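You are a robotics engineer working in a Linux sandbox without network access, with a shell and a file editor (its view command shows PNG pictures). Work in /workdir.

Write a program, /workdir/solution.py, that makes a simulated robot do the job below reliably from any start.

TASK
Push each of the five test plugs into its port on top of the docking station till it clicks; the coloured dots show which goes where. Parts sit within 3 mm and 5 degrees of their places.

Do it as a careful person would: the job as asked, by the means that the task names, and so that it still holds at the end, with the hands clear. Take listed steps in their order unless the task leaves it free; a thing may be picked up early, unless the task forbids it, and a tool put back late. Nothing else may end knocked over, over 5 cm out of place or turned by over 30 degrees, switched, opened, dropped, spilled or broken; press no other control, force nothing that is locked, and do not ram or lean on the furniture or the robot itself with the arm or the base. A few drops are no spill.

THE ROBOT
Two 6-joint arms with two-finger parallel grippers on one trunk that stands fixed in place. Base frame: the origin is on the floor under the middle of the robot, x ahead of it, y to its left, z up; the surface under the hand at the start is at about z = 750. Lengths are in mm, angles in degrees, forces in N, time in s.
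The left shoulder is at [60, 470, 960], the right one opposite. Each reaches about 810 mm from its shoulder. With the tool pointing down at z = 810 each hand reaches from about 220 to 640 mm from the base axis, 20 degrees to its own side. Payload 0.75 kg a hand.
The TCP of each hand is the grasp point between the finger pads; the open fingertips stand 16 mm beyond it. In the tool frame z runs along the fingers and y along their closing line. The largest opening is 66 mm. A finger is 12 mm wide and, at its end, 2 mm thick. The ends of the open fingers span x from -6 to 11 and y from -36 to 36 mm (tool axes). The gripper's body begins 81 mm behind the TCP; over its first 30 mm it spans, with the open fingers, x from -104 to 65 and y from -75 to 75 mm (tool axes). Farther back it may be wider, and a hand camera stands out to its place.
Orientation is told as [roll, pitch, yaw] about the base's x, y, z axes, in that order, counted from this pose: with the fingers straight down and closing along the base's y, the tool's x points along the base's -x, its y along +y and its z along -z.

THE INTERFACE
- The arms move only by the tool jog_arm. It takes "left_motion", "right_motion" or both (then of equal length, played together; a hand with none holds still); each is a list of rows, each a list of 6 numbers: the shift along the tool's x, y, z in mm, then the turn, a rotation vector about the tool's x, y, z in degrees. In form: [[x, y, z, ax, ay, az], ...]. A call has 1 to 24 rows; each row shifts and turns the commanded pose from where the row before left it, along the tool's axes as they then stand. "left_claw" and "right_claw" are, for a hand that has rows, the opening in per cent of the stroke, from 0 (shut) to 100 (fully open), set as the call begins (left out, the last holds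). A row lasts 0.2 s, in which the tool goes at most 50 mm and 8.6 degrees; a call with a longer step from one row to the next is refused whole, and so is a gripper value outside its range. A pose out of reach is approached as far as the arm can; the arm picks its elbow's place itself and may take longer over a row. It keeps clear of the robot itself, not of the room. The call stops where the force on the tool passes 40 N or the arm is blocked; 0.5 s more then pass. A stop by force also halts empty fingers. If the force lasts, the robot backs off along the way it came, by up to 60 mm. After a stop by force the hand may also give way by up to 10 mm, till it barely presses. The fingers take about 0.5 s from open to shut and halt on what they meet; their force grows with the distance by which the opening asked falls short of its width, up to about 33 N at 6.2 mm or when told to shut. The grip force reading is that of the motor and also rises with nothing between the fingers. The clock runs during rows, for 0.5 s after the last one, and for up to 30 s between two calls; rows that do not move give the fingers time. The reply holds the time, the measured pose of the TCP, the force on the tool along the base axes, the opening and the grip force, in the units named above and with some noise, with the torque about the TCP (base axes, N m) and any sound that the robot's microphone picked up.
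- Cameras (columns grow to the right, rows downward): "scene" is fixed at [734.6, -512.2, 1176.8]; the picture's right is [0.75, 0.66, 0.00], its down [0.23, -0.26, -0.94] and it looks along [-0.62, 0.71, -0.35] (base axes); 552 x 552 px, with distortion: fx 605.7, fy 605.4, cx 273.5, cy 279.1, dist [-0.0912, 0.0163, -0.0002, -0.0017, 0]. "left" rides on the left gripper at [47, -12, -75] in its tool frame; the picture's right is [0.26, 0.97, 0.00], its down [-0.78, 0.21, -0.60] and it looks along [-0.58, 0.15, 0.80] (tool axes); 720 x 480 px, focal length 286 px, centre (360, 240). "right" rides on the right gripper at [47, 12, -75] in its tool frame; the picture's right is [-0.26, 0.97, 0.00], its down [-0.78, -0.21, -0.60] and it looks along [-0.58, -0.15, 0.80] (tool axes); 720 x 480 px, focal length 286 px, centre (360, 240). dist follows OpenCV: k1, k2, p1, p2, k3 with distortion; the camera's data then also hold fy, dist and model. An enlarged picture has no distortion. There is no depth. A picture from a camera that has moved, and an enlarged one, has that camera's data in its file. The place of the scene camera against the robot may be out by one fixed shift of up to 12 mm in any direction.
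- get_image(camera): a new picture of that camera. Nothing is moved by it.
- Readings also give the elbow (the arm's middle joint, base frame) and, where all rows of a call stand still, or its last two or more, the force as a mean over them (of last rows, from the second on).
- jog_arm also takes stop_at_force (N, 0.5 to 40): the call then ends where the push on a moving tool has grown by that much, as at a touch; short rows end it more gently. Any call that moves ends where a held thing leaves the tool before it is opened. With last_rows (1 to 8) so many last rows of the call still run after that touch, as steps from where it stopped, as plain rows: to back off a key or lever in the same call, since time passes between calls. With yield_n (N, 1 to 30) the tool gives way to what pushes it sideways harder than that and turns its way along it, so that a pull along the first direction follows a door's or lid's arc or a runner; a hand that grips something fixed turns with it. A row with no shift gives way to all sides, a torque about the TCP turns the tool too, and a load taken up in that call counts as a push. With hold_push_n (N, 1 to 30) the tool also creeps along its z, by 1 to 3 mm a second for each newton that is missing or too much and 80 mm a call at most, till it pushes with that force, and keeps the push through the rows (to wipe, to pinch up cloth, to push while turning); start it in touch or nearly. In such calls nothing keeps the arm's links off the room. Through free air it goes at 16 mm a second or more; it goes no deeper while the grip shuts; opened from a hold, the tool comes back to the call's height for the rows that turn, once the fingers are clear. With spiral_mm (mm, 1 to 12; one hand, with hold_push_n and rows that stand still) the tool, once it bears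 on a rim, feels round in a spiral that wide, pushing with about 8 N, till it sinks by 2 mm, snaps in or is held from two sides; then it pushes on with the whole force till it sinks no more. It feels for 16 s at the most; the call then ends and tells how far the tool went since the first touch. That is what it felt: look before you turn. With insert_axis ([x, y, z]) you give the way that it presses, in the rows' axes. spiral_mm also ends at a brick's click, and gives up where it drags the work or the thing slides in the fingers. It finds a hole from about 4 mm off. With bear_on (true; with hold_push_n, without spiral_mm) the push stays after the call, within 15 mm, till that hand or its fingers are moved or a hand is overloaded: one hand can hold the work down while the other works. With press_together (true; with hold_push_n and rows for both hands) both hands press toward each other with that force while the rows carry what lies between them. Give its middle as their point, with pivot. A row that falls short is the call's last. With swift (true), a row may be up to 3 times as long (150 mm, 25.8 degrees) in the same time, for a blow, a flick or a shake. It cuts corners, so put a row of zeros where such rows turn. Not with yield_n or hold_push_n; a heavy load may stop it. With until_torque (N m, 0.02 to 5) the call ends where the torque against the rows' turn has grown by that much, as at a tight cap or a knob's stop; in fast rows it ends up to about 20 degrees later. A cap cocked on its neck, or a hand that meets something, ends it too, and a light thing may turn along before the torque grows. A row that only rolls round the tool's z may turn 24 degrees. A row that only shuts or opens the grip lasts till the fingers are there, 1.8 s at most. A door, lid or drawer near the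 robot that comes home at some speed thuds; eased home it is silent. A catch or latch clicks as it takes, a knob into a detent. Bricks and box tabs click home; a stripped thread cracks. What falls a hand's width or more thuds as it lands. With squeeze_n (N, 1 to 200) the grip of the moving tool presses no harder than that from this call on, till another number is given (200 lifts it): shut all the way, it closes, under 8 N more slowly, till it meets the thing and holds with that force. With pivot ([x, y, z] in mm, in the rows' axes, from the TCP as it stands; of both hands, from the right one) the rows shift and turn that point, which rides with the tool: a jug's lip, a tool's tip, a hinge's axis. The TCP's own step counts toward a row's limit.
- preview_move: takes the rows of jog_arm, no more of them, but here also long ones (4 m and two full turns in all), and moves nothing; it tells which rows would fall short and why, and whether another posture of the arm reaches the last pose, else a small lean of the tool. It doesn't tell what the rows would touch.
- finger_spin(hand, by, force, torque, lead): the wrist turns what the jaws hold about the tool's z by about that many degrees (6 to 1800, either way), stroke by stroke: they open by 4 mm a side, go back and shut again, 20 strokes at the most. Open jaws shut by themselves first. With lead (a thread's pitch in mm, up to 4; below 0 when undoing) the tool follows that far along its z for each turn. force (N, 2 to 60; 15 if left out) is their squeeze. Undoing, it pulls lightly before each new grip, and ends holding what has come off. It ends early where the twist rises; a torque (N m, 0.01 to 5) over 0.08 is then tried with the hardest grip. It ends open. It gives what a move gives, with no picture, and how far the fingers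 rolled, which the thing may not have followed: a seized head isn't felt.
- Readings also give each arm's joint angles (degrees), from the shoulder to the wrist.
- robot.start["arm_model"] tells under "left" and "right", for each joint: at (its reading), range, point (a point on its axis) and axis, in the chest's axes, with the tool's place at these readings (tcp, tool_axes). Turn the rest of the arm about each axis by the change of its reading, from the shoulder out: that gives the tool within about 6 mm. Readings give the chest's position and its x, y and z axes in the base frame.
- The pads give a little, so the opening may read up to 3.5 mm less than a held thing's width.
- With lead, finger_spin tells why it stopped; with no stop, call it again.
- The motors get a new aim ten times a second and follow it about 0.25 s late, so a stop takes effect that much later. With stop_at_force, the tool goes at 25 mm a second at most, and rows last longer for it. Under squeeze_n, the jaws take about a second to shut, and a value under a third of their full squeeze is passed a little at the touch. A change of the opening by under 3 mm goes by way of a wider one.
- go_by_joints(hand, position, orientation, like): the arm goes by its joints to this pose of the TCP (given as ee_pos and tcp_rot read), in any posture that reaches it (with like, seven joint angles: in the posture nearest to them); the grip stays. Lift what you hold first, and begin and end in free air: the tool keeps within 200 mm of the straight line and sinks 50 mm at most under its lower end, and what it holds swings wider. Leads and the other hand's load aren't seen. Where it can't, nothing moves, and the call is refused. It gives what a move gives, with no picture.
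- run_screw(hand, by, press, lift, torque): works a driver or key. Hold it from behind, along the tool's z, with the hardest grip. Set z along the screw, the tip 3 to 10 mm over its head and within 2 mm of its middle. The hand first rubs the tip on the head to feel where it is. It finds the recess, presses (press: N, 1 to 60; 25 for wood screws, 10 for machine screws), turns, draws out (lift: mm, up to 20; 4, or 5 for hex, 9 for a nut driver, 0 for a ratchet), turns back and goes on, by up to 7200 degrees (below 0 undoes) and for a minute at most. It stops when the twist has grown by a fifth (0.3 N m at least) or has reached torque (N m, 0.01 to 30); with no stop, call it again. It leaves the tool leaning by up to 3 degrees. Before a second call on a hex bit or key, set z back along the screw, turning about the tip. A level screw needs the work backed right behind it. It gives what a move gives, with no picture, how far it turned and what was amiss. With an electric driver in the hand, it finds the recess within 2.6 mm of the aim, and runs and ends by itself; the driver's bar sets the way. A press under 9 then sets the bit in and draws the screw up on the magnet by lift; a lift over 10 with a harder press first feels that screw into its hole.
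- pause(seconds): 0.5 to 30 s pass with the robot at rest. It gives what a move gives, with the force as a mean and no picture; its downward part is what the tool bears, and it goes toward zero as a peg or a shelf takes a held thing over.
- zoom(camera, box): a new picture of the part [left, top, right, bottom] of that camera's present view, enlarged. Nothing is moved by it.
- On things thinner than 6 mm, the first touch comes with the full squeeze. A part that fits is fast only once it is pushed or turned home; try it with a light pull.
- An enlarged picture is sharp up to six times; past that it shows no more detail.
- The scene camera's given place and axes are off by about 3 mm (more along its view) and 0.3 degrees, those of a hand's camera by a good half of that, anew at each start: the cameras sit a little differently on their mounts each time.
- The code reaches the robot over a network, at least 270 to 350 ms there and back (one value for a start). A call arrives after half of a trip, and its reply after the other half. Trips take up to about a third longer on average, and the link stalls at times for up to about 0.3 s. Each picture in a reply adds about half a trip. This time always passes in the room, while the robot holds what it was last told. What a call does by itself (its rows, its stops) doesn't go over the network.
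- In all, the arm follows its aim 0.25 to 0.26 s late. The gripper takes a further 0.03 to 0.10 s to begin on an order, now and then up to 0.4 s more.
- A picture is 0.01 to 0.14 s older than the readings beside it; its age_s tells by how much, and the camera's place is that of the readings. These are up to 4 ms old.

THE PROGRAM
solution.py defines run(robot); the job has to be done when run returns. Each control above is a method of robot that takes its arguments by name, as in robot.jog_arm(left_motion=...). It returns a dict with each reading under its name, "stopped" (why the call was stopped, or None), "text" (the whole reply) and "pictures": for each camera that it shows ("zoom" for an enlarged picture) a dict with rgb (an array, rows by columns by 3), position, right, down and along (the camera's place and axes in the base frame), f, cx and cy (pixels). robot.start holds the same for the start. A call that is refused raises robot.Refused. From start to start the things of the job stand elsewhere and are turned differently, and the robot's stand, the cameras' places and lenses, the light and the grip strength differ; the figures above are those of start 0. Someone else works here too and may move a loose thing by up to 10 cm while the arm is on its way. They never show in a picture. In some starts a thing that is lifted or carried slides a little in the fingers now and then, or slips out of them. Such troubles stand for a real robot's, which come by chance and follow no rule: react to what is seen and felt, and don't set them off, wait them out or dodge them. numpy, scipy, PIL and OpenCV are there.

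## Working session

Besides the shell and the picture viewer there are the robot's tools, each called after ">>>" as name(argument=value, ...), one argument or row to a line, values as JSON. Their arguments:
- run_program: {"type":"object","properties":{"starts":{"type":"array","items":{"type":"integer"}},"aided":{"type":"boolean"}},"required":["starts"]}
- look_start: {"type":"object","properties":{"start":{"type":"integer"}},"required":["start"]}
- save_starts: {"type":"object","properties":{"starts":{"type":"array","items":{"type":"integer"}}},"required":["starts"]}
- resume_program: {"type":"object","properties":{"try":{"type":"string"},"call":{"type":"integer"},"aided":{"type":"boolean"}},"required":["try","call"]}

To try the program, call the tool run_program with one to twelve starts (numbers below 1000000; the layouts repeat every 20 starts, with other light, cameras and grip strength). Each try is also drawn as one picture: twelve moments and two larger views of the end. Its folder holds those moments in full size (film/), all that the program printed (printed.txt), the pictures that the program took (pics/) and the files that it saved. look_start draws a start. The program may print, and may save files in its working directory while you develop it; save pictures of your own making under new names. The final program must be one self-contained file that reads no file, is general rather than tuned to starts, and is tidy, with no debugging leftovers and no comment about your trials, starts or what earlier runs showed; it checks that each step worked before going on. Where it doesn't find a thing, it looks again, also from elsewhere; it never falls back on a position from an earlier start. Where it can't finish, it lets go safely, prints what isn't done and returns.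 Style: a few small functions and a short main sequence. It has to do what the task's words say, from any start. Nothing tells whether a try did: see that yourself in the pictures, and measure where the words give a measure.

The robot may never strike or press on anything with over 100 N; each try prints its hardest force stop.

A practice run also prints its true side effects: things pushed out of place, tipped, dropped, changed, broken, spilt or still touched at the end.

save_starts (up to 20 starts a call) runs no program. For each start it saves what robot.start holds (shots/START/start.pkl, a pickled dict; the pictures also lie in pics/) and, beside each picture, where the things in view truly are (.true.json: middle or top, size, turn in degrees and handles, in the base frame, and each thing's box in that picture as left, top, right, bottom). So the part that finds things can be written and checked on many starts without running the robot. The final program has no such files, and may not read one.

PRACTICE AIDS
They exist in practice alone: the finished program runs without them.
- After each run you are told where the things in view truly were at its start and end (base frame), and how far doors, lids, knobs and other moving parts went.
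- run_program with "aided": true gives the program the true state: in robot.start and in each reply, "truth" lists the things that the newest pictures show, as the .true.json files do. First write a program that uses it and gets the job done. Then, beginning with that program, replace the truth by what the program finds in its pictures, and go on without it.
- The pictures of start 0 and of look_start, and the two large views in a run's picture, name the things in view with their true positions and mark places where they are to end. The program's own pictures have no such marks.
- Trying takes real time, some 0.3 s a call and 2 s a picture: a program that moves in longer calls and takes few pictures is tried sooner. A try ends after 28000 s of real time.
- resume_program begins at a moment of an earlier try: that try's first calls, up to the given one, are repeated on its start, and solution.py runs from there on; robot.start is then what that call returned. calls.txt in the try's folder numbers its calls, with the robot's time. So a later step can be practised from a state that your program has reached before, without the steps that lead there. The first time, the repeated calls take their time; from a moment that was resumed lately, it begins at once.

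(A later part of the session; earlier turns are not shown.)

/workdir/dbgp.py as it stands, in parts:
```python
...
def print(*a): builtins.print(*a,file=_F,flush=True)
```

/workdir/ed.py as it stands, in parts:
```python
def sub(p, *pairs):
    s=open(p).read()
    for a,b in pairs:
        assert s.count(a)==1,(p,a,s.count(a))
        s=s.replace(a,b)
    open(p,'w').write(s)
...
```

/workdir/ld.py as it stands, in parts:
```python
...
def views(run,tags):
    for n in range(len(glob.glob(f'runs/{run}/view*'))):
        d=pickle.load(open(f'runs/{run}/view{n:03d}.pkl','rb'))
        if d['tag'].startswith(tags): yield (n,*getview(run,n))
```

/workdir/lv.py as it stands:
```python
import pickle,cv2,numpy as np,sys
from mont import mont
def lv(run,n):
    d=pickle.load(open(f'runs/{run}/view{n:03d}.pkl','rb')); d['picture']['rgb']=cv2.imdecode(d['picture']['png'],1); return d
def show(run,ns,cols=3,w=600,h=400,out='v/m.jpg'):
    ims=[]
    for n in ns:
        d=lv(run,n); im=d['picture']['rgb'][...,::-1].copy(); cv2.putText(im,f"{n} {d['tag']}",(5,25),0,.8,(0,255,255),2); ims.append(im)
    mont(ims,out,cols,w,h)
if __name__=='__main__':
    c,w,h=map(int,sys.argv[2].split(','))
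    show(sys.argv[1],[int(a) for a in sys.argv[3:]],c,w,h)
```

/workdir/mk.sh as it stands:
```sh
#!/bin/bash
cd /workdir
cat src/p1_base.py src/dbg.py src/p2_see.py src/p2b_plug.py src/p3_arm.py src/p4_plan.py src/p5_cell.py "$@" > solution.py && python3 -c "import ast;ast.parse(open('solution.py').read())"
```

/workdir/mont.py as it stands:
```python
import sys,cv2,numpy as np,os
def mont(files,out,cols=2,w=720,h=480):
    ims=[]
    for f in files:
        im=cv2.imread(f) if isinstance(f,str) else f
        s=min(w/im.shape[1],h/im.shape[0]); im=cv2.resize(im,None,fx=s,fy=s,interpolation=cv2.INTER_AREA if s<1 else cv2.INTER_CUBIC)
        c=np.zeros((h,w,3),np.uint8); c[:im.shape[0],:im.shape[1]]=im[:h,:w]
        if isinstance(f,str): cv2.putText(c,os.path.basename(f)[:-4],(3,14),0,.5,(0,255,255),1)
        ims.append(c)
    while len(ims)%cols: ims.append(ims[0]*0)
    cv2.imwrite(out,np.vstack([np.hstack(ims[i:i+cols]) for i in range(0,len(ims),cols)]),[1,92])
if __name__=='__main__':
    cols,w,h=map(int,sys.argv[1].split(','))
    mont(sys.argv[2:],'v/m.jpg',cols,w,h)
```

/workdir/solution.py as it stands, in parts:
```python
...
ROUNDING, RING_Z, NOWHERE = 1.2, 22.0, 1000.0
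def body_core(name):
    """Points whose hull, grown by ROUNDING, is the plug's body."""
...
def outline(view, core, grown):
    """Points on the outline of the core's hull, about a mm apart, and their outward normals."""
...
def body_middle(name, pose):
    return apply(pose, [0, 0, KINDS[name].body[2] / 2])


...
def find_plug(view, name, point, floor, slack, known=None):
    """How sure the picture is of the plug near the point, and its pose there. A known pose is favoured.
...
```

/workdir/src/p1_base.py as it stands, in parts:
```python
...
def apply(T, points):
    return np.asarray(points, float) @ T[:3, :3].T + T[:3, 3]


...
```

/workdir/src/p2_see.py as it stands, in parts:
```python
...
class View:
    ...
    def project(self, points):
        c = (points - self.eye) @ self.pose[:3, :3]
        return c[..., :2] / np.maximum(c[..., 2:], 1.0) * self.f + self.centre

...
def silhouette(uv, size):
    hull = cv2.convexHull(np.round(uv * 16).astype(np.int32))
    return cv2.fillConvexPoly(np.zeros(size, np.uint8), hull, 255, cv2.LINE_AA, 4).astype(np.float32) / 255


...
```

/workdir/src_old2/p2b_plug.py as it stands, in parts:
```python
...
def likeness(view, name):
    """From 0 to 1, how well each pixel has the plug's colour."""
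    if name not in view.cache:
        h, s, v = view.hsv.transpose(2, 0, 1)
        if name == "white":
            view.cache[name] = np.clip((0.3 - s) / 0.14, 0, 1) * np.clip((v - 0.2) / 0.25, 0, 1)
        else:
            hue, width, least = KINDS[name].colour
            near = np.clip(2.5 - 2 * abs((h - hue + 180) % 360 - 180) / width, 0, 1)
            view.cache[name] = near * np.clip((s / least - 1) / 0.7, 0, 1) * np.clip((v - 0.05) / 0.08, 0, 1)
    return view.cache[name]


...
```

```bash
cd /workdir; cat src/p6_job.py; cat sm.py; cat t55.py t56.py t59.py
```

```text
# ---------------------------------------------------------------- taking a plug

SHOWN = 0.5


def sight_plug(cell, name, plan):
    """Brings the open fingers over the plug and measures it from there."""
    hand, known = plan.hand, cell.plugs[name]
    hand.grip(plan.opening, 1)
    cell.travel(hand, shift(z=HOVER) @ known @ plan.grasp)
    middle = body_middle(name, known)
    floor = TABLE_Z if middle[2] < cell.dock[2, 3] else cell.dock[2, 3]
    tag('near ' + name)  #D
    score, pose = find_plug(cell.look(hand, middle, 80), name, middle, floor, 15, known)
    tell(name)  #D
    if score < LIKELY + 0.08:
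        cell.seek(name, middle)
        raise Failed("it did not show where it had been")
    cell.note(name, nearest_twin(name, pose, known))
    change = gap(cell.plugs[name], known)
    trace('   change', change)  #D
    if norm(change[:3]) > 10 or norm(change[3:]) > 12:
        raise Failed("it lies otherwise than it seemed")
    return cell.plugs[name]


def take(cell, name, plan):
    """Picks the plug up."""
    hand, width = plan.hand, squared(name, plan.grasp)[1]
    cell.failed[name].append(cell.plugs[name] @ plan.grasp)
    pose = sight_plug(cell, name, plan)
    hand.settle(shift(z=22) @ pose @ plan.grasp, PAD, 2)
    hand.line(shift(z=7) @ pose @ plan.grasp, pace=5)
    tag('between ' + name)  #D
    share, closer = refit_plug([cell.look(hand, body_middle(name, pose), 70)], name, pose, (0.3, 0.3, 4, 3, 3, 1.5))
    pose = closer if share > SHOWN else pose
    touching = headroom(name, pose, plan.grasp, width) < 2.5
    hand.settle(shift(z=6 * touching) @ pose @ plan.grasp, PAD, 2, 2 + touching)
    if touching:
        hand.push(shift(z=-1) @ pose @ plan.grasp, PAD, 2)
    grasp = inv(pose) @ hand.pose
    trace('   grasp off', inv(plan.grasp)[:3, :3] @ gap(grasp, plan.grasp)[3:], 'headroom', headroom(name, pose, grasp, width))  #D
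    hand.grip(width + 5)
    hand.grip(0, 4)
    if abs(hand.width + 1.5 - width) > 2.7:
        hand.grip(plan.opening)
        hand.line(shift(z=HOVER) @ hand.pose, pace=5)
        raise Failed("the fingers did not close on it squarely")
    hand.held, hand.source = inv(squared(name, grasp)[0]), pose @ grasp
    hand.line(shift(z=HOVER) @ hand.pose, pace=5)
    tag('held ' + name)  #D
    look_at_held(cell, hand, name)
    cell.failed[name].pop()


def empty(hand, name):
    return hand.width < KINDS[name].body[1] - 4


def measure_held(hand, name, views):
    """Updates how the plug sits in the fingers; tells whether the pictures show that. Only the other hand
    can see how it has pivoted between them."""
    if empty(hand, name):
        raise Failed("it slipped out of the fingers")
    watched = any(norm(view.eye - hand.pose[:3, 3]) > 150 for view in views)
    spread = (1.0, 4, 1.0, 3.5, 1.0, 3.5) if watched else (0.4, 0.8, 0.4, 2.5, 0.6, 2.5)
    share, pose = refit_plug(views, name, hand.pose @ hand.held, spread, hand.pose)
    for pivot in (0, 18, -18, 36, -36, 54, -54) if watched and share < SHOWN + 0.15 else ():
        guess = hand.pose @ shift(*PAD) @ spin(y=pivot) @ shift(*-PAD) @ hand.held
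        better, other = refit_plug(views, name, guess, (1.0, 6, 1.0, 6, 1.0, 6), hand.pose)
        if better - 0.12 > share:
            share, pose = better - 0.12, other
    trace('   HELD', name, share, len(views), np.kron(np.eye(2), hand.pose[:3, :3].T) @ gap(pose, hand.pose @ hand.held))  #D
    tell(name)  #D
    if share > SHOWN:
        hand.held = inv(hand.pose) @ pose
    return share > SHOWN


def look_at_held(cell, hand, name):
    measure_held(hand, name, [cell.look(hand, body_middle(name, hand.pose @ hand.held), 70)])


def release(hand, name):
    """Lets go gently, with time for the plug to come to rest between the fingers, and draws the hand up."""
    width, hand.held = squared(name, inv(hand.held))[1], None
    hand.grip(width + 4, 5)
    hand.grip(width + 11)
    hand.line(shift(z=HOVER) @ hand.pose, pace=6)


def set_down(cell, name, plan):
    """Puts the held plug on the table. One that is let go aslant is looked for anew."""
    hand, target = plan.hand, plan.target
    cell.travel(hand, shift(z=HOVER) @ target @ inv(hand.held))
    tag('down ' + name)  #D
    look_at_held(cell, hand, name)
    goal = target @ inv(hand.held)
    with cell.attempt(f"Setting the {name} plug down"):
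        hand.line(shift(z=8) @ goal)
        hand.line(shift(z=-3 - min(headroom(name, target, inv(hand.held), hand.width), 0)) @ goal, pace=3)
    cell.plugs[name] = shift(*(hand.pose @ hand.held - target)[:2, 3]) @ target
    release(hand, name)
    tell(name)  #D
    if 0.1 < abs(target[2, 2]) < 0.99:
        cell.seek(name, target[:3, 3])


# ---------------------------------------------------------------- plugging in

def tilt(pose):
    return np.degrees(np.arccos(min(pose[2, 2], 1)))


def sight_port(cell, name, hands, plug):
    """Pictures from these hands of the port and of the plug that is at about this pose. The first hand's picture
    tells where the dock is; the others are set to agree with it. Only those are returned that show the dock."""
    views, point = [], (port_pose(cell.dock, name)[:3, 3] + body_middle(name, plug)) / 2
    for hand in hands:
        view = cell.look(hand, point, 110)
        view.screen(name, map(corners, plug_boxes(name, plug)))
        dock = refit_dock(view, cell.dock)
        if dock is not None and hand is hands[0]:
            cell.dock = on_table(dock)
        if dock is not None:
            view.pose = cell.dock @ inv(dock) @ view.pose
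            views.append(view)
    return views


class Insertion:
    """Takes the held plug into its port, watched from two sides."""

    def __init__(self, cell, name, plan):
        self.cell, self.name, self.hand, self.grasp = cell, name, plan.hand, plan.grasp
        self.seat, self.length = inv(cell.dock) @ plan.target, KINDS[name].tip[2]
        self.hands = [self.hand]

    @property
    def tip(self):
        return apply(self.hand.held, [0, 0, -self.length])

    @property
    def miss(self):
        """Where the plug's tip is from the middle of the port's mouth."""
        return apply(self.hand.pose, self.tip) - (self.cell.dock @ self.seat)[:3, 3]

    def goal(self, height):
        """The tool's pose with the plug upright and its tip so high above the mouth."""
        slid = gap(*(squared(self.name, grasp)[0] for grasp in (inv(self.hand.held), self.grasp)))
        if norm(slid[:3]) > 20 or norm(slid[3:]) > 13:
            raise Failed("it has slid in the fingers")
        return shift(z=self.length + height) @ self.cell.dock @ self.seat @ inv(self.hand.held)

    def measure(self, what):
        tag(what + ' ' + self.name)  #D
        views = sight_port(self.cell, self.name, self.hands, self.hand.pose @ self.hand.held)
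        shown = bool(views) and measure_held(self.hand, self.name, views)
        trace('   MISS', self.miss, rotvec(self.hand.pose @ self.hand.held @ inv(self.cell.dock @ self.seat)))  #D
        return shown

    def arrive(self):
        cell, hand = self.cell, self.hand
        cell.travel(hand, self.goal(36))
        tag('over ' + self.name)  #D
        if not sight_port(cell, self.name, [hand], hand.pose @ hand.held):
            before, cell.dock = cell.dock, cell.spy_dock()
            if norm(gap(cell.dock, before)) > 8:
                raise Failed("the docking station has moved")
            cell.travel(hand, self.goal(36))
        self.hands = cell.watch(hand, self.name, 36 + self.length)

    def aim(self):
        """Brings the tip just over the mouth; tells whether it is seen to be there."""
        hand, way = self.hand, self.hand.way_down(self.tip)
        hand.settle(self.goal(15), PAD, 5, 5)
        if not self.measure('high'):
            return False
        for _ in range(3):
            hand.descend(shift(*way * 3.5) @ self.goal(0), self.tip, way)
            if not self.measure('last'):
                return False
            if norm(self.miss - way * self.miss[2]) < 1.0 and tilt(hand.pose @ hand.held) < 2.5:
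                break
        return True

    def press(self, spiral):
        """Feels for the port and pushes; tells whether the plug is in it."""
        hand = self.hand
        hand.clicked = False
        hand.feel(self.tip, spiral)
        trace('   FELT', self.name, '-', hand.clicked, self.miss)  #D
        for force in 14, 20, 0:
            shown = self.measure('pressed')
            if hand.clicked and (not shown or tilt(hand.pose @ hand.held) < 3):
                break
            if not shown or self.miss[2] > -2.5 or norm(self.miss[:2]) > 3:
                return hand.clicked
            if force:
                hand.push(self.goal(max(self.miss[2] - 3, -self.length)), self.tip, force)
                trace('   PUSHED', self.name, force, hand.clicked, self.miss)  #D
        return True

    def run(self):
        """Tells whether the plug has been left in its port."""
        cell, name, hand = self.cell, self.name, self.hand
        self.arrive()
        for spiral in 3, 5, 7:
            if not self.aim():
                break
            if self.press(spiral):
                cell.seated.add(name)
                cell.clicked.update([name] * hand.clicked)
                cell.park(cell.other(hand))
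                release(hand, name)
                return True
        return False


def press_down(cell, name):
    """Presses on the back of a plug in its port with shut fingers, to click it home and to set it upright."""
    back, fingertip = [0, 0, KINDS[name].body[2]], np.array([9.5, 0, 16])
    top = apply(port_pose(cell.dock, name), back)
    choices = [(hand, viewpoint(hand, top, 0, swivel, 12) @ shift(*-fingertip)) for hand in cell.hands for swivel in (0, 20, -20)]
    hand, tool = min(choices, key=lambda c: strain(*c, 0, cell.obstacles(name)) + 20 * c[1][2, 2])
    hand.grip(30, 1)
    cell.travel(hand, shift(z=22) @ tool)
    tag('thumb ' + name)  #D
    views = sight_port(cell, name, cell.watch(hand, name, 22), port_pose(cell.dock, name))
    share, pose = find_in_port(cell, name, views)
    if share < SHOWN:
        return
    start, end = (shift(*apply(T, back) - top) @ tool for T in (pose, port_pose(cell.dock, name)))
    hand.grip(0)
    hand.clicked = False
    hand.settle(shift(z=4) @ start, fingertip, 0.8)
    for force in 12, 22:
        if force == 12 or name not in cell.clicked:
            hand.push(end, fingertip, force)
            cell.clicked.update([name] * hand.clicked)
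            trace('   THUMB', name, force, hand.clicked)  #D
    hand.line(shift(z=22) @ hand.pose, pace=5)
    cell.park(cell.other(hand))


def find_in_port(cell, name, views):
    home = port_pose(cell.dock, name)
    share, pose = surest(refit_plug(views, name, shift(z=z) @ home, (4, 4, 2, 1, 1, 2.5)) for z in (1, 5) if views)
    trace('   INPORT', name, share, len(views), gap(either(pose, home), home))  #D
    tell(name)  #D
    return share, pose


def face_dock(cell):
    """Brings both cameras to look at the dock from its sides; tells whether it shows there."""
    middle = cell.dock[:3, 3]
    for hand in cell.hands:
        hand.grip(STROKE, 1)
        cell.park(hand)
    for hand in cell.hands:
        hand.swing(side_view(middle, np.clip(bearing(middle - hand.chain.shoulder), -50, 50)))
    tag('inspect dock')  #D
    found = find_dock(cell.look(cell.left, middle, 240), cell.dock, 70)
    cell.dock = on_table(found[0]) if found else cell.dock
    return bool(found)


def inspect(cell):
    """Measures the plugs in their ports from both sides. Forgets those that are not there, and returns those that
    still have to be pressed down."""
    if not face_dock(cell):
        cell.dock = cell.spy_dock()
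        face_dock(cell)
    amiss = []
    for name in sorted(cell.seated):
        tag('inspect ' + name)  #D
        views = sight_port(cell, name, cell.hands, port_pose(cell.dock, name))
        share, pose = find_in_port(cell, name, views)
        if views and share < SHOWN:
            trace('NOT HOME', name)  #D
            cell.seated.remove(name)
            cell.clicked.discard(name)
            del cell.plugs[name]
        elif not views or tilt(pose) > 3 or pose[2, 3] - cell.dock[2, 3] > 2.2 or name not in cell.clicked:
            amiss.append(name)
    return amiss


# ---------------------------------------------------------------- the job

def next_move(cell, name, stuck):
    """What to do with the plug as it now lies or is held. One that is `stuck` is only set down."""
    for hand in cell.hands:
        if hand.held is not None:
            hand.grip(0)
            if not empty(hand, name):
                planner, held, back = cell.planner(name), Plan(0, hand, inv(hand.held)), hand.source @ hand.held
                plan = NO_PLAN if stuck else planner.into_port(held)
                back = held._replace(cost=1000, target=shift(z=underside(name, cell.plugs[name]) - underside(name, back)) @ back)
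                return plan if plan.cost < 20 else easiest([plan, planner.aside(held), back])
            hand.held = None
            cell.seek(name, hand.pose[:3, 3])
    for again in False, True:
        if again and name in cell.plugs:
            cell.seek(name, body_middle(name, cell.plugs[name]))
        plan = cell.planner(name).plan(cell.plugs[name]) if name in cell.plugs else NO_PLAN
        if plan.cost < np.inf:
            return plan
    return NO_PLAN


def plug_in(cell, name):
    """Gets one plug into its port, by way of the table if it has to be taken anew. It ends with empty hands."""
    stuck = False
    for tries_left in range(9, -4, -1):
        with cell.attempt(f"The {name} plug"):
            plan = next_move(cell, name, stuck or tries_left <= 0)
            if plan.hand is None or (plan.hand.held is None and tries_left <= 0):
                return
            trace('PLAN', name, plan.hand.name, plan.cost, 'open', plan.opening, 'lean', np.degrees(np.arctan2(-plan.grasp[2, 0], -plan.grasp[2, 2])), plan.target[:3, 3], 'stretch', plan.hand.chain.stretch(plan.target @ plan.grasp))  #D
            if plan.hand.held is None:
                take(cell, name, plan)
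            if plan.target[2, 3] < cell.dock[2, 3] - 10:
                set_down(cell, name, plan)
            elif Insertion(cell, name, plan).run():
                return
            stuck = plan.hand.held is not None
    for hand in cell.hands:
        if hand.held is not None:
            release(hand, name)


def work_round(cell, lookouts):
    """Plugs in what is left and checks all; tells whether nothing was amiss."""
    cell.survey(lookouts)
    for name in cell.best_order():
        plug_in(cell, name)
        if name in cell.seated - cell.clicked:
            press_down(cell, name)
    amiss = inspect(cell)
    for name in amiss:
        press_down(cell, name)
    return len(cell.seated) == len(KINDS) and not amiss


def run(robot):
    cell = Cell(robot)
    _T['truth'] = robot.start.get('truth')  #D
    for _ in range(5):
        with cell.attempt("The job"):
            if not cell.calibrated:
                cell.learn_dock()
            if work_round(cell, 0 if cell.plugs else 4):
                break
    for hand in cell.hands:
        with cell.attempt("Clearing the hands"):
            cell.park(hand)
    missing = [name for name in KINDS if name not in cell.clicked]
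    print("Not plugged in: " + ", ".join(missing) if missing else "All five plugs clicked home.")
"""compact summary of runs: sm.py run... ; -v for more"""
import sys,re,numpy as np
v='-v' in sys.argv
def nums(s): return [float(x) for x in re.findall(r'-?\d+\.?\d*(?:e-?\d+)?',s)]
def vec(b): return nums(b[b.index('['):])
R=lambda n:str([round(x) for x in n]).replace(' ','')
for run in [a for a in sys.argv[1:] if a!='-v']:
    print('#####',run, open(f'runs/{run}/printed.txt').read().strip().split('\n')[-1][-200:])
    L=open(f'runs/{run}/dbg.txt').read().splitlines(); tag=''; out=[]; view=0; cal=''; nm=0
    for l in L:
        t=l[:6].strip(); b=l[7:].strip(); w=b.split()
        if b.startswith('=='):
            tag=b[3:]
            if tag=='inspect dock': out.append('\n%s INSPECT'%t)
            if tag.startswith('thumb'): out.append('\n%s %s'%(t,tag))
        elif b.startswith('[view'): view=int(w[1])
        elif b.startswith('calibrated'): cal=b[b.index('cost'):]
        elif b.startswith('fingers'): out.append('fing%s'%w[2])
        elif b.startswith('dock') and 'None' in b: out.append('NODOCK v%d'%view)
        elif b.startswith('PLAN'):
            out.append((cal+' ' if cal else '')+'\n%s %s %s c%.0f lean%.0f z%.0f str%.0f:'%(t,w[1].upper(),w[2][0],float(w[3]),float(w[7]),vec(b)[2],float(w[-1]))); cal=''
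        elif b.startswith('find'):
            sc=float(w[2])
            if tag.startswith('near') or sc<0.8 or v: out.append('%s(v%d %.2f)'%(tag if tag.startswith('far') else 'near',view,sc))
        elif b.startswith('change'):
            n=nums(b); out.append('d%.0f°%.0fmm'%(np.linalg.norm(n[:3]),np.linalg.norm(n[3:])))
        elif (b.startswith('refit') and tag.startswith('between')) or b.startswith('HELD'):
            n=vec(b); odd=float(w[2])<.65 or np.linalg.norm(n[:3])>4 or np.linalg.norm(n[3:])>3.5
            if odd or v or not tag.startswith(('between','held')): out.append('%s%s:%.2f'%(tag[:3],w[3] if w[3]!='2' and tag[:3] in('hig','las','pre') else '',float(w[2]))+('(v%d %.0f°%.0fmm)'%(view,np.linalg.norm(n[:3]),np.linalg.norm(n[3:])) if odd else ''))
        elif b.startswith('INPORT'):
            n=vec(b); out.append('%s:%.2f/%s(v%d t%.0f z%.0f)'%(w[1][0],float(w[2]),w[3],view,np.linalg.norm(n[:2]),n[5]))
        elif b.startswith('port'):
            n=nums(b[b.rindex('['):])
            if v or int(w[1])<45 or np.linalg.norm(n[3:5])>3.5: out.append('port%s(v%d %.0f)'%(w[1],view,np.linalg.norm(n[3:5])))
        elif b.startswith('grasp off'):
            n=nums(b)[:3]
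            if v or np.linalg.norm(n)>2.5: out.append('off'+R(n))
        elif b.startswith('TRUTH') and tag.startswith(('last','pressed','inspect','thumb')):
            n=nums(b)
            if len(n)>=8:
                py=dict(red=88,yellow=44,green=0,blue=-44,white=-88)[tag.split()[1]]
                out.append('<%d,%d,%d t%d>'%(n[0]-n[-3],n[1]-n[-2]-py,n[2],n[4]))
        elif b.startswith('FELT'): out.append('FELT %s%s %s'%(w[2][0],w[3][0],R(vec(b)[:3])))
        elif b.startswith('PUSHED'): out.append('PUSH%s %s %s'%(w[2],w[3][0],R(vec(b)[:3])))
        elif b.startswith('THUMB'): out.append('THUMB%s %s'%(w[2],w[3][0]))
        elif b.startswith(('FAILED','NOT HOME')): out.append('**'+b[:80]+'**')
        elif b.startswith('follow'):
            n=vec(b)
            if np.linalg.norm(n[:3])>7: out.append('!err%s'%R(n[:3]))
        elif b.startswith('jog'):
            if 'out of reach' in b: out.append('!reach')
            m=re.search(r'heard: ([^|]*)',b)
            if m and 'snap' not in m.group(1): out.append('~'+m.group(1).strip()+'@'+t)
    print(' '.join(out),'END',t)
exec(open('ld.py').read())
rng=np.random.default_rng(0)
for run,ns,far in (('014_start15',[46,103,159,163,220],14),('014_start12',[124],123),('014_start3',[51,52,53],None),('014_start16',[39,40],38)):
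  for n in ns:
    d,v=getview(run,n); name=d['tag'].split()[1]
    p=v.at_height(np.array([360.,240]),756)
    if far:
        vf=getview(run,far)[1]; k=find_plug(vf,name,vf.at_height(np.array([360.,240]),756),750,20)[1]
    else: k=find_plug(v,name,p,750,20)[1]
    k=shift(*p-body_middle(name,k))@k
    t0=time.time(); sc,pose=find_plug(v,name,p,750,15,k)
    print(run,n,'%.2f'%sc,body_middle(name,pose),pose[:3,2],[t['centre'] for t in d['truth'] if t['name'].startswith(name)],'%.1fs'%(time.time()-t0))
for run,ns in (('014_start12',[14,15]),('014_start16',[13,14,39]),('016_start11',[66,70])):
  for n in ns:
    d,v=getview(run,n); s=[]
    for i in range(3):
        p=v.at_height(rng.uniform([250,160],[470,320]),755.5)
        k=shift(*p)@spin(z=rng.uniform(0,360))@spin(x=90)@shift(z=-14)
        s.append(find_plug(v,'white',p,750,15,k)[0])
    print(run,n,np.array(s))
exec(open('ld.py').read())
import sys
for run in sys.argv[1:]:
  out=[]
  for n,d,v in views(run,('near',)):
    name=d['tag'].split()[1]
    if name=='white': continue
    k=(d.get('plugs') or {}).get(name)
    t=[t for t in d['truth'] if t['name'].startswith(name)]
    if not t: continue
    t=t[0]
    p=body_middle(name,k) if k is not None else v.at_height(np.array([360.,240]),t['centre'][2]+(5 if t['tilt']<45 else 0))
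    sc,pose=find_plug(v,name,p,750,15,k)
    if pose is None: continue
    (w,tt,L),tip=KINDS[name].body,KINDS[name].tip[2]
    c=apply(pose,[0,0,(L-tip)/2])
    out.append('%s%d %s %.2f dz%+.0f t%.0f/%.0f'%(name[0],n,'L' if lying(pose) else 'S',sc,c[2]-t['centre'][2],tilt(pose),t['tilt']))
    if len(out)>=12: break
  print(run,' | '.join(out))
exec(open('ld.py').read())
d,v=getview('018_start26',22); name='yellow'; k=d['plugs'][name]
print(k[:3,3],k[:3,0])
gs=plug_guesses(v,name,body_middle(name,k),750,15)
ims=[]
col=filled(v,name,k[:3,3]); ims.append(cv2.cvtColor((col*255).astype(np.uint8),cv2.COLOR_GRAY2BGR)[80:400,200:520])
for g in [gs[0],k]:
    print('guess',g[:3,3],g[:3,0],g[:3,2])
    for sz in (2.7,1.0):
        s,p=fit_plug([v],name,g,(.6,.6,10,6,6,sz),(2,1.5,1,.6,.5),.8); print(sz,round(s,2),p[:3,3],p[:3,0])
        ims.append(draw(v,name,p,plug_edges(v,name,p,.5,False),im=draw(v,name,g,crop=False)))
mont(ims,'v/m.jpg',5,380,440)
```

```bash
cd /workdir; cat ld.py; ls runs | tail -40; cat > t60.py <<'E'
exec(open('ld.py').read())
import glob,os
for run in sorted(os.listdir('runs')):
    if not run.startswith(('016','017','018','014')): continue
    if not os.path.exists(f'runs/{run}/view000.pkl'): continue
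    c=0
    for n,d,v in views(run,('near yellow',)):
        k=(d.get('plugs') or {}).get('yellow')
        if k is None: continue
        h,s,val=v.hsv.transpose(2,0,1)
        sc,pose=find_plug(v,'yellow',body_middle('yellow',k),750,15,k)
        uv=v.project(outline(v,apply(pose,body_core('yellow')),ROUNDING)[0])
        m=silhouette(uv,h.shape); inner=cv2.erode(m,np.ones((11,11)))>.9; band=(cv2.dilate(m,np.ones((61,61)))-cv2.dilate(m,np.ones((21,21))))>.9
        inner&=s>0.3; band&=s>0.2
        print(run,n,'%.2f'%sc,'hue',np.percentile(h[inner],[5,25,50,75,95]).round(),'sat',np.percentile(s[inner],[10,50,90]).round(2),'| wood',np.percentile(h[band],[5,50,95]).round() if band.any() else '',np.percentile(s[band],[10,50,90]).round(2) if band.any() else '')
        break
E
python3 t60.py
```

```text
import pickle,json,time,glob
exec(''.join(open(f'src/{p}.py').read() for p in ('p1_base','p2_see','p2b_plug','p3_arm','p4_plan','p5_cell','p6_job')))
from lv import lv
from mont import mont
np.set_printoptions(precision=2, suppress=True, linewidth=200)
def trace(*a): pass
def tag(*a): pass
def tell(*a): pass
def getview(run,n):
    d=lv(run,n); v=View(d['picture'],d['pose'])
    if "screens" in d:
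        for k,parts in d['screens'].items(): v.screen(k,finger_tips(d['tool'],d['width']) if k==d['hand'] else parts)
    else: v.screen('f',finger_tips(d['tool'],d['width']))
    return d,v
def draw(view,name,pose,e=None,crop=True,im=None):
    im=(255*(view.rgb[...,::-1]/255)**.7).astype(np.uint8).copy() if im is None else im
    for core,g,c in ((body_core(name),ROUNDING,(255,0,255)),(tip_core(name),0,(255,255,0))):
        uv=view.project(outline(view,apply(pose,core),g)[0])
        if e is None: cv2.polylines(im,[np.round(uv*16).astype(np.int32)],True,c,1,cv2.LINE_AA,4)
    if e is not None:
        for p,ok in zip(view.project(e.points+e.normals*np.where(abs(e.miss)<99,e.miss,0)[:,None]),abs(e.miss*e.scale)):
            cv2.circle(im,tuple(np.round(p*16).astype(int)),14,(0,255,0) if ok<1.5 else (0,0,255) if ok<99 else (255,0,255),-1,cv2.LINE_AA,4)
    if crop:
        uv=view.project(apply(pose,np.vstack([body_core(name),tip_core(name)]))); c=(uv.min(0)+uv.max(0))/2; r=np.ptp(uv,axis=0).max()*.7+8
        x0,y0=np.clip(c-r,0,[700,460]).astype(int); x1,y1=np.maximum(c+r,[x0+10,y0+10]).astype(int); im=im[y0:y1,x0:x1]
    return im
def views(run,tags):
    for n in range(len(glob.glob(f'runs/{run}/view*'))):
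        d=pickle.load(open(f'runs/{run}/view{n:03d}.pkl','rb'))
        if d['tag'].startswith(tags): yield (n,*getview(run,n))
003_start9
004_start0
004_start9
005_start9
006_start5
007_start0
007_start12
007_start15
007_start18
007_start3
007_start7
008_start0
009_start0
009_start3
010_start9
011_start0
012_start0
013_start0
013_start12
014_start11
014_start12
014_start15
014_start16
014_start18
014_start3
015_start15
016_start11
017_start1
017_start11
017_start12
017_start15
017_start16
017_start3
018_start22
018_start24
018_start25
018_start26
018_start27
018_start28
018_start29
016_start11 28 1.27 hue [45. 45. 45. 45. 46.] sat [0.67 0.87 0.91] | wood [31. 32. 35.] [0.37 0.41 0.47]
017_start1 35 1.05 hue [43. 44. 44. 44. 45.] sat [0.66 0.79 0.93] | wood [27. 30. 35.] [0.36 0.41 0.5 ]
017_start11 30 1.24 hue [45. 45. 45. 45. 46.] sat [0.69 0.87 0.91] | wood [31. 32. 35.] [0.37 0.41 0.48]
017_start12 45 1.40 hue [40. 44. 44. 45. 45.] sat [0.73 0.79 0.83] | wood [29. 32. 36.] [0.41 0.47 0.51]
017_start15 34 1.21 hue [43. 45. 47. 47. 48.] sat [0.69 0.83 0.99] | wood [29. 33. 37.] [0.45 0.52 0.56]
017_start16 67 1.27 hue [46. 47. 47. 47. 48.] sat [0.64 0.88 0.91] | wood [31. 33. 38.] [0.32 0.39 0.47]
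017_start3 46 0.83 hue [39. 44. 45. 45. 45.] sat [0.63 0.77 0.8 ] | wood [28. 30. 32.] [0.47 0.52 0.64]
018_start22 73 1.25 hue [42. 43. 43. 46. 46.] sat [0.69 0.84 0.87] | wood [30. 32. 34.] [0.41 0.44 0.46]
018_start24 62 1.20 hue [42. 43. 45. 46. 46.] sat [0.72 0.76 0.85] | wood [30. 33. 37.] [0.39 0.44 0.52]
018_start25 74 1.05 hue [43. 43. 44. 44. 44.] sat [0.77 0.81 0.92] | wood [28. 30. 33.] [0.45 0.49 0.54]
018_start26 22 0.90 hue [38. 38. 39. 40. 47.] sat [0.77 0.79 0.9 ] | wood [25. 26. 28.] [0.51 0.52 0.57]
018_start27 48 1.24 hue [40. 41. 41. 43. 44.] sat [0.68 0.87 0.92] | wood [28. 30. 35.] [0.36 0.42 0.45]
018_start28 71 1.27 hue [43. 44. 44. 44. 45.] sat [0.75 0.89 0.91] | wood [ 28.  30. 217.] [0.41 0.48 0.54]
018_start29 28 1.01 hue [43. 43. 44. 44. 44.] sat [0.8  0.9  0.93] | wood [30. 32. 37.] [0.43 0.52 0.55]
```

```bash
cd /workdir; cat ed.py; python3 t56.py 018_start26 017_start3 018_start29 017_start1 > o1.txt; python3 - <<'E'
from ed import sub
sub('src/p2b_plug.py',"""            near = np.clip(2.5 - 2 * abs((h - hue + 180) % 360 - 180) / width, 0, 1)""","""            near = np.clip(2.5 - 2 * abs((h - hue + 180) % 360 - 180) / width / np.maximum(0.1 + 1.5 * s, 1), 0, 1)""")
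E
python3 t56.py 018_start26 017_start3 018_start29 017_start1 > o2.txt; cat o1.txt o2.txt
```

```text
def sub(p, *pairs):
    s=open(p).read()
    for a,b in pairs:
        assert s.count(a)==1,(p,a,s.count(a))
        s=s.replace(a,b)
    open(p,'w').write(s)
def cut(p, start, end, new):
    s=open(p).read(); a=s.index(start); b=s.index(end,a) if end else len(s)
    open(p,'w').write(s[:a]+new+s[b:])
018_start26 y22 S 0.90 dz-8 t1/0 | b36 S 1.29 dz-0 t1/0 | g48 S 1.02 dz-2 t1/0 | r78 S 1.12 dz+0 t0/0
017_start3 g18 S 1.19 dz+0 t0/0 | y46 L 0.83 dz+1 t76/75 | y47 L 1.45 dz+0 t76/75 | y51 L 0.86 dz-1 t90/90 | b61 S 1.22 dz+1 t1/0 | r75 S 1.17 dz+0 t0/0
018_start29 g18 S 1.17 dz-1 t0/0 | y28 S 1.01 dz+1 t0/0 | b38 S 1.22 dz+0 t0/0 | r48 S 1.20 dz+0 t0/0
017_start1 g21 S 1.20 dz-0 t0/0 | y35 S 1.05 dz-1 t1/0 | r49 S 0.97 dz+0 t0/0 | b77 S 1.23 dz-0 t1/0
018_start26 y22 S 0.90 dz-8 t1/0 | b36 S 1.29 dz-0 t1/0 | g48 S 1.02 dz-2 t1/0 | r78 S 1.12 dz+0 t0/0
017_start3 g18 S 1.19 dz+0 t0/0 | y46 L 0.83 dz+1 t76/75 | y47 L 1.45 dz+0 t76/75 | y51 L 0.86 dz-1 t90/90 | b61 S 1.22 dz+1 t1/0 | r75 S 1.17 dz+0 t0/0
018_start29 g18 S 1.17 dz-1 t0/0 | y28 S 1.01 dz+1 t0/0 | b38 S 1.22 dz+0 t0/0 | r48 S 1.20 dz+0 t0/0
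017_start1 g21 S 1.20 dz-0 t0/0 | y35 S 1.05 dz-1 t1/0 | r49 S 0.97 dz+0 t0/0 | b77 S 1.23 dz-0 t1/0Traceback (most recent call last):
  File "<stdin>", line 2, in <module>
  File "/workdir/ed.py", line 3, in sub
    for a,b in pairs:
        ^^^
ValueError: too many values to unpack (expected 2)
```

```bash
cd /workdir; python3 - <<'E'
from ed import sub
sub('src/p2b_plug.py',("""            near = np.clip(2.5 - 2 * abs((h - hue + 180) % 360 - 180) / width, 0, 1)""","""            near = np.clip(2.5 - 2 * abs((h - hue + 180) % 360 - 180) / width / np.maximum(0.1 + 1.5 * s, 1), 0, 1)"""))
E
python3 t56.py 018_start26 017_start3 018_start29 017_start1 > o2.txt; cat o2.txt; nproc
```

```text
018_start26 y22 S 1.13 dz-0 t0/0 | b36 S 1.29 dz-0 t1/0 | g48 S 1.02 dz-2 t1/0 | r78 S 1.12 dz+0 t0/0
017_start3 g18 S 1.19 dz+0 t0/0 | y46 L 0.83 dz+1 t76/75 | y47 L 1.45 dz+0 t76/75 | y51 L 0.88 dz-1 t90/90 | b61 S 1.22 dz+1 t1/0 | r75 S 1.17 dz+0 t0/0
018_start29 g18 S 1.17 dz-1 t0/0 | y28 S 1.01 dz+1 t0/0 | b38 S 1.22 dz+0 t0/0 | r48 S 1.20 dz+0 t0/0
017_start1 g21 S 1.20 dz-0 t0/0 | y35 S 1.05 dz-1 t0/0 | r49 S 0.97 dz+0 t0/0 | b77 S 1.23 dz-0 t1/0
2
```

```bash
cd /workdir; ./mk.sh src/p6_job.py; wc -l solution.py
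```

```text
1735 solution.py
```

>>> run_program(
  starts=[20,30,33,34,37,38,39],
  aided=true,
)

```text
start 20: the program ran to its end; ended at 764 s after 347 calls; force stops 0; side effects: none; picture: runs/019_start20/film.png
truly, at the start (base frame, mm): red usb test plug middle [421.0, 27.0, 784.0], turned 1.0 degrees; yellow video test plug middle [241.0, 34.0, 768.0], turned -62.0 degrees; green network test plug middle [481.0, 89.0, 771.0], turned 102.0 degrees; blue charging test plug middle [341.0, 27.0, 783.0], turned 1.0 degrees; white audio test plug middle [331.0, 192.0, 755.0], turned 160.0 degrees; docking station middle [360.0, -145.0, 797.0], turned -90.0 degrees; test plug rack middle [381.0, 27.0, 761.0], turned 1.0 degrees; kitchen scale tare button middle [584.0, -240.0, 769.0], slid to -0.0 (shut 0.0, open 2.0); microfibre cloth middle [613.0, 88.0, 753.0]; laptop bottom cover middle [610.0, 393.0, 752.0], turned -95.0 degrees; kitchen scale middle [670.0, -185.0, 759.0], turned -90.0 degrees
truly, at the end (base frame, mm): red usb test plug middle [360.0, -58.0, 849.0], turned -91.0 degrees; yellow video test plug middle [360.0, -102.0, 846.0], turned -91.0 degrees; green network test plug middle [360.0, -146.0, 845.0], turned 90.0 degrees; blue charging test plug middle [360.0, -190.0, 847.0], turned -90.0 degrees; white audio test plug middle [360.0, -234.0, 843.0], turned 96.0 degrees; docking station middle [360.0, -146.0, 797.0], turned -90.0 degrees; laptop bottom cover middle [610.0, 393.0, 752.0], turned -95.0 degrees; kitchen scale tare button middle [584.0, -240.0, 769.0], slid to -0.0 (shut 0.0, open 2.0)
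truly, parts that move: kitchen scale tare button slides from 0 (shut) to 2 (open) mm: -0 at the start, -0 to -0 on the way, -0 at the end; cables drawer slides from 0 (shut) to 380 (open) mm: 0 at the start, 0 to 0 on the way, 0 at the end; fume fan rotor turns from 0 (shut) to 360 (open) degrees: -0 at the start, -0 to -0 on the way, -0 at the end; fume fan switch slides from 0 (shut) to 12 (open) mm: 0 at the start, 0 to 0 on the way, 0 at the end
All five plugs clicked home.

start 30: the program ran to its end; ended at 765 s after 354 calls; force stops 1, the hardest at 40 N; side effects: none; picture: runs/019_start30/film.png
truly, at the start (base frame, mm): red usb test plug middle [448.0, 39.0, 784.0], turned 2.0 degrees; yellow video test plug middle [434.0, 101.0, 768.0], turned -118.0 degrees; green network test plug middle [302.0, -37.0, 771.0], turned 155.0 degrees; blue charging test plug middle [368.0, 36.0, 783.0], turned 2.0 degrees; white audio test plug middle [481.0, 91.0, 755.0], turned 26.0 degrees; docking station middle [360.0, -145.0, 797.0], turned -90.0 degrees; test plug rack middle [408.0, 38.0, 761.0], turned 2.0 degrees; kitchen scale tare button middle [584.0, -240.0, 769.0], slid to -0.0 (shut 0.0, open 2.0); microfibre cloth middle [613.0, 88.0, 753.0]; kitchen scale middle [670.0, -185.0, 759.0], turned -90.0 degrees
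truly, at the end (base frame, mm): red usb test plug middle [359.0, -57.0, 849.0], turned -90.0 degrees; yellow video test plug middle [360.0, -101.0, 846.0], turned -88.0 degrees; green network test plug middle [360.0, -145.0, 845.0], turned 90.0 degrees; blue charging test plug middle [360.0, -189.0, 847.0], turned -90.0 degrees; white audio test plug middle [360.0, -233.0, 843.0], turned 137.0 degrees; docking station middle [360.0, -145.0, 797.0], turned -90.0 degrees; laptop bottom cover middle [610.0, 393.0, 752.0], turned -95.0 degrees; kitchen scale tare button middle [584.0, -240.0, 769.0], slid to -0.0 (shut 0.0, open 2.0)
truly, parts that move: kitchen scale tare button slides from 0 (shut) to 2 (open) mm: -0 at the start, -0 to -0 on the way, -0 at the end; fume fan switch slides from 0 (shut) to 12 (open) mm: 0 at the start, 0 to 0 on the way, 0 at the end; fume fan rotor turns from 0 (shut) to 360 (open) degrees: -0 at the start, -0 to -0 on the way, -0 at the end
All five plugs clicked home.

start 33: the program ran to its end; ended at 956 s after 420 calls; force stops 0; side effects: none; picture: runs/019_start33/film.png
truly, at the start (base frame, mm): red usb test plug middle [461.0, 45.0, 784.0], turned -9.0 degrees; yellow video test plug middle [420.0, 132.0, 768.0], turned -158.0 degrees; green network test plug middle [308.0, -30.0, 771.0], turned -50.0 degrees; blue charging test plug middle [382.0, 58.0, 783.0], turned -9.0 degrees; white audio test plug middle [349.0, 140.0, 755.0], turned 10.0 degrees; docking station middle [410.0, -145.0, 797.0], turned -90.0 degrees; test plug rack middle [422.0, 51.0, 761.0], turned -9.0 degrees; kitchen scale tare button middle [634.0, -240.0, 769.0], slid to -0.0 (shut 0.0, open 2.0); microfibre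 cloth middle [663.0, 88.0, 753.0]
truly, at the end (base frame, mm): red usb test plug middle [410.0, -57.0, 849.0], turned -89.0 degrees; yellow video test plug middle [410.0, -101.0, 846.0], turned 90.0 degrees; green network test plug middle [410.0, -145.0, 845.0], turned -90.0 degrees; blue charging test plug middle [410.0, -189.0, 847.0], turned -90.0 degrees; white audio test plug middle [410.0, -233.0, 843.0], turned 152.0 degrees; docking station middle [410.0, -145.0, 797.0], turned -90.0 degrees; laptop bottom cover middle [660.0, 393.0, 752.0], turned -95.0 degrees; kitchen scale tare button middle [634.0, -240.0, 769.0], slid to -0.0 (shut 0.0, open 2.0); test plug rack middle [422.0, 52.0, 761.0], turned -9.0 degrees
truly, parts that move: kitchen scale tare button slides from 0 (shut) to 2 (open) mm: -0 at the start, -0 to -0 on the way, -0 at the end; cables drawer slides from 0 (shut) to 380 (open) mm: 0 at the start, 0 to 0 on the way, 0 at the end; fume fan switch slides from 0 (shut) to 12 (open) mm: 0 at the start, 0 to 0 on the way, 0 at the end; drives drawer slides from 0 (shut) to 380 (open) mm: 0 at the start, 0 to 0 on the way, 0 at the end
The white plug: it did not show where it had been.
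All five plugs clicked home.

start 34: the program ran to its end; ended at 770 s after 360 calls; force stops 0; side effects: none; picture: runs/019_start34/film.png
truly, at the start (base frame, mm): red usb test plug middle [386.0, 44.0, 784.0], turned 0.0 degrees; yellow video test plug middle [306.0, 121.0, 768.0], turned -95.0 degrees; green network test plug middle [467.0, 125.0, 771.0], turned 113.0 degrees; blue charging test plug middle [306.0, 44.0, 783.0], turned 0.0 degrees; white audio test plug middle [486.0, 74.0, 755.0], turned -150.0 degrees; docking station middle [360.0, -145.0, 797.0], turned -90.0 degrees; test plug rack middle [346.0, 44.0, 761.0], turned 0.0 degrees; microfibre cloth middle [613.0, 88.0, 753.0]; kitchen scale tare button middle [584.0, -240.0, 769.0], slid to -0.0 (shut 0.0, open 2.0); laptop bottom cover middle [610.0, 393.0, 752.0], turned -95.0 degrees; kitchen scale middle [670.0, -185.0, 759.0], turned -90.0 degrees; steel screw dish middle [750.0, 150.0, 765.0], turned -90.0 degrees
truly, at the end (base frame, mm): red usb test plug middle [360.0, -59.0, 849.0], turned -90.0 degrees; yellow video test plug middle [360.0, -104.0, 846.0], turned 90.0 degrees; green network test plug middle [360.0, -147.0, 845.0], turned 89.0 degrees; blue charging test plug middle [360.0, -192.0, 847.0], turned 89.0 degrees; white audio test plug middle [359.0, -236.0, 843.0], turned 136.0 degrees; docking station middle [360.0, -147.0, 797.0], turned -90.0 degrees; laptop bottom cover middle [610.0, 393.0, 752.0], turned -95.0 degrees; kitchen scale tare button middle [584.0, -240.0, 769.0], slid to -0.0 (shut 0.0, open 2.0); test plug rack middle [346.0, 45.0, 761.0], turned 0.0 degrees
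truly, parts that move: kitchen scale tare button slides from 0 (shut) to 2 (open) mm: -0 at the start, -0 to -0 on the way, -0 at the end; fume fan rotor turns from 0 (shut) to 360 (open) degrees: -0 at the start, -0 to -0 on the way, -0 at the end; fume fan switch slides from 0 (shut) to 12 (open) mm: 0 at the start, 0 to 0 on the way, 0 at the end
All five plugs clicked home.

start 37: the program ran to its end; ended at 693 s after 321 calls; force stops 0; side effects: none; picture: runs/019_start37/film.png
truly, at the start (base frame, mm): red usb test plug middle [407.0, 55.0, 784.0], turned 0.0 degrees; yellow video test plug middle [449.0, -88.0, 768.0], turned 106.0 degrees; green network test plug middle [273.0, 112.0, 771.0], turned 163.0 degrees; blue charging test plug middle [327.0, 55.0, 783.0], turned 0.0 degrees; white audio test plug middle [471.0, -118.0, 755.0], turned -72.0 degrees; test plug rack middle [367.0, 55.0, 761.0], turned 0.0 degrees; docking station middle [360.0, -145.0, 797.0], turned -90.0 degrees
truly, at the end (base frame, mm): red usb test plug middle [360.0, -57.0, 849.0], turned -90.0 degrees; yellow video test plug middle [360.0, -101.0, 846.0], turned 90.0 degrees; green network test plug middle [360.0, -145.0, 845.0], turned -90.0 degrees; blue charging test plug middle [360.0, -189.0, 847.0], turned 90.0 degrees; white audio test plug middle [360.0, -233.0, 843.0], turned 57.0 degrees; docking station middle [360.0, -145.0, 797.0], turned -90.0 degrees; laptop bottom cover middle [610.0, 393.0, 752.0], turned -95.0 degrees; kitchen scale tare button middle [584.0, -240.0, 769.0], slid to -0.0 (shut 0.0, open 2.0); test plug rack middle [367.0, 56.0, 761.0], turned 0.0 degrees
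truly, parts that move: kitchen scale tare button slides from 0 (shut) to 2 (open) mm: -0 at the start, -0 to -0 on the way, -0 at the end; fume fan switch slides from 0 (shut) to 12 (open) mm: 0 at the start, 0 to 0 on the way, 0 at the end; fume fan rotor turns from 0 (shut) to 360 (open) degrees: -0 at the start, -0 to -0 on the way, -0 at the end
All five plugs clicked home.

start 38: the program ran to its end; ended at 752 s after 329 calls; force stops 0; side effects: none; picture: runs/019_start38/film.png
truly, at the start (base frame, mm): red usb test plug middle [411.0, 125.0, 784.0], turned 5.0 degrees; yellow video test plug middle [449.0, 202.0, 768.0], turned -172.0 degrees; green network test plug middle [435.0, 7.0, 771.0], turned 32.0 degrees; blue charging test plug middle [331.0, 119.0, 783.0], turned 5.0 degrees; white audio test plug middle [415.0, 27.0, 756.0], turned 95.0 degrees; docking station middle [360.0, -95.0, 797.0], turned -90.0 degrees; test plug rack middle [371.0, 122.0, 761.0], turned 5.0 degrees; kitchen scale tare button middle [584.0, -190.0, 769.0], slid to -0.0 (shut 0.0, open 2.0)
truly, at the end (base frame, mm): red usb test plug middle [360.0, -7.0, 849.0], turned -89.0 degrees; yellow video test plug middle [360.0, -51.0, 846.0], turned -90.0 degrees; green network test plug middle [360.0, -95.0, 844.0], turned 89.0 degrees; blue charging test plug middle [360.0, -140.0, 847.0], turned -90.0 degrees; white audio test plug middle [360.0, -183.0, 843.0], turned -7.0 degrees; docking station middle [360.0, -95.0, 797.0], turned -90.0 degrees; laptop bottom cover middle [610.0, 443.0, 752.0], turned -95.0 degrees; test plug rack middle [370.0, 121.0, 761.0], turned 6.0 degrees; kitchen scale tare button middle [584.0, -190.0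, 769.0], slid to -0.0 (shut 0.0, open 2.0)
truly, parts that move: kitchen scale tare button slides from 0 (shut) to 2 (open) mm: -0 at the start, -0 to -0 on the way, -0 at the end; fume fan switch slides from 0 (shut) to 12 (open) mm: 0 at the start, 0 to 0 on the way, 0 at the end; fume fan rotor turns from 0 (shut) to 360 (open) degrees: -0 at the start, -0 to -0 on the way, -0 at the end
All five plugs clicked home.

start 39: the program ran to its end; ended at 767 s after 357 calls; force stops 0; side effects: none; picture: runs/019_start39/film.png
truly, at the start (base frame, mm): red usb test plug middle [407.0, 105.0, 784.0], turned 0.0 degrees; yellow video test plug middle [433.0, 53.0, 768.0], turned -45.0 degrees; green network test plug middle [258.0, 196.0, 771.0], turned 99.0 degrees; blue charging test plug middle [327.0, 105.0, 783.0], turned 0.0 degrees; white audio test plug middle [457.0, 169.0, 755.0], turned -157.0 degrees; docking station middle [360.0, -95.0, 797.0], turned -90.0 degrees; test plug rack middle [367.0, 105.0, 761.0], turned 0.0 degrees; kitchen scale tare button middle [584.0, -190.0, 769.0], slid to -0.0 (shut 0.0, open 2.0); kitchen scale middle [670.0, -135.0, 759.0], turned -90.0 degrees; microfibre cloth middle [613.0, 138.0, 753.0]
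truly, at the end (base frame, mm): red usb test plug middle [360.0, -9.0, 849.0], turned -90.0 degrees; yellow video test plug middle [360.0, -53.0, 846.0], turned -91.0 degrees; green network test plug middle [360.0, -97.0, 845.0], turned -90.0 degrees; blue charging test plug middle [360.0, -141.0, 847.0], turned -91.0 degrees; white audio test plug middle [360.0, -185.0, 843.0], turned 156.0 degrees; docking station middle [360.0, -97.0, 797.0], turned -90.0 degrees; laptop bottom cover middle [610.0, 443.0, 752.0], turned -95.0 degrees; test plug rack middle [367.0, 107.0, 761.0], turned 1.0 degrees; kitchen scale tare button middle [584.0, -190.0, 769.0], slid to -0.0 (shut 0.0, open 2.0)
truly, parts that move: kitchen scale tare button slides from 0 (shut) to 2 (open) mm: -0 at the start, -0 to -0 on the way, -0 at the end; fume fan switch slides from 0 (shut) to 12 (open) mm: 0 at the start, 0 to 0 on the way, 0 at the end; fume fan rotor turns from 0 (shut) to 360 (open) degrees: -0 at the start, -0 to -0 on the way, -0 at the end
The white plug: it did not show where it had been.
All five plugs clicked home.
```

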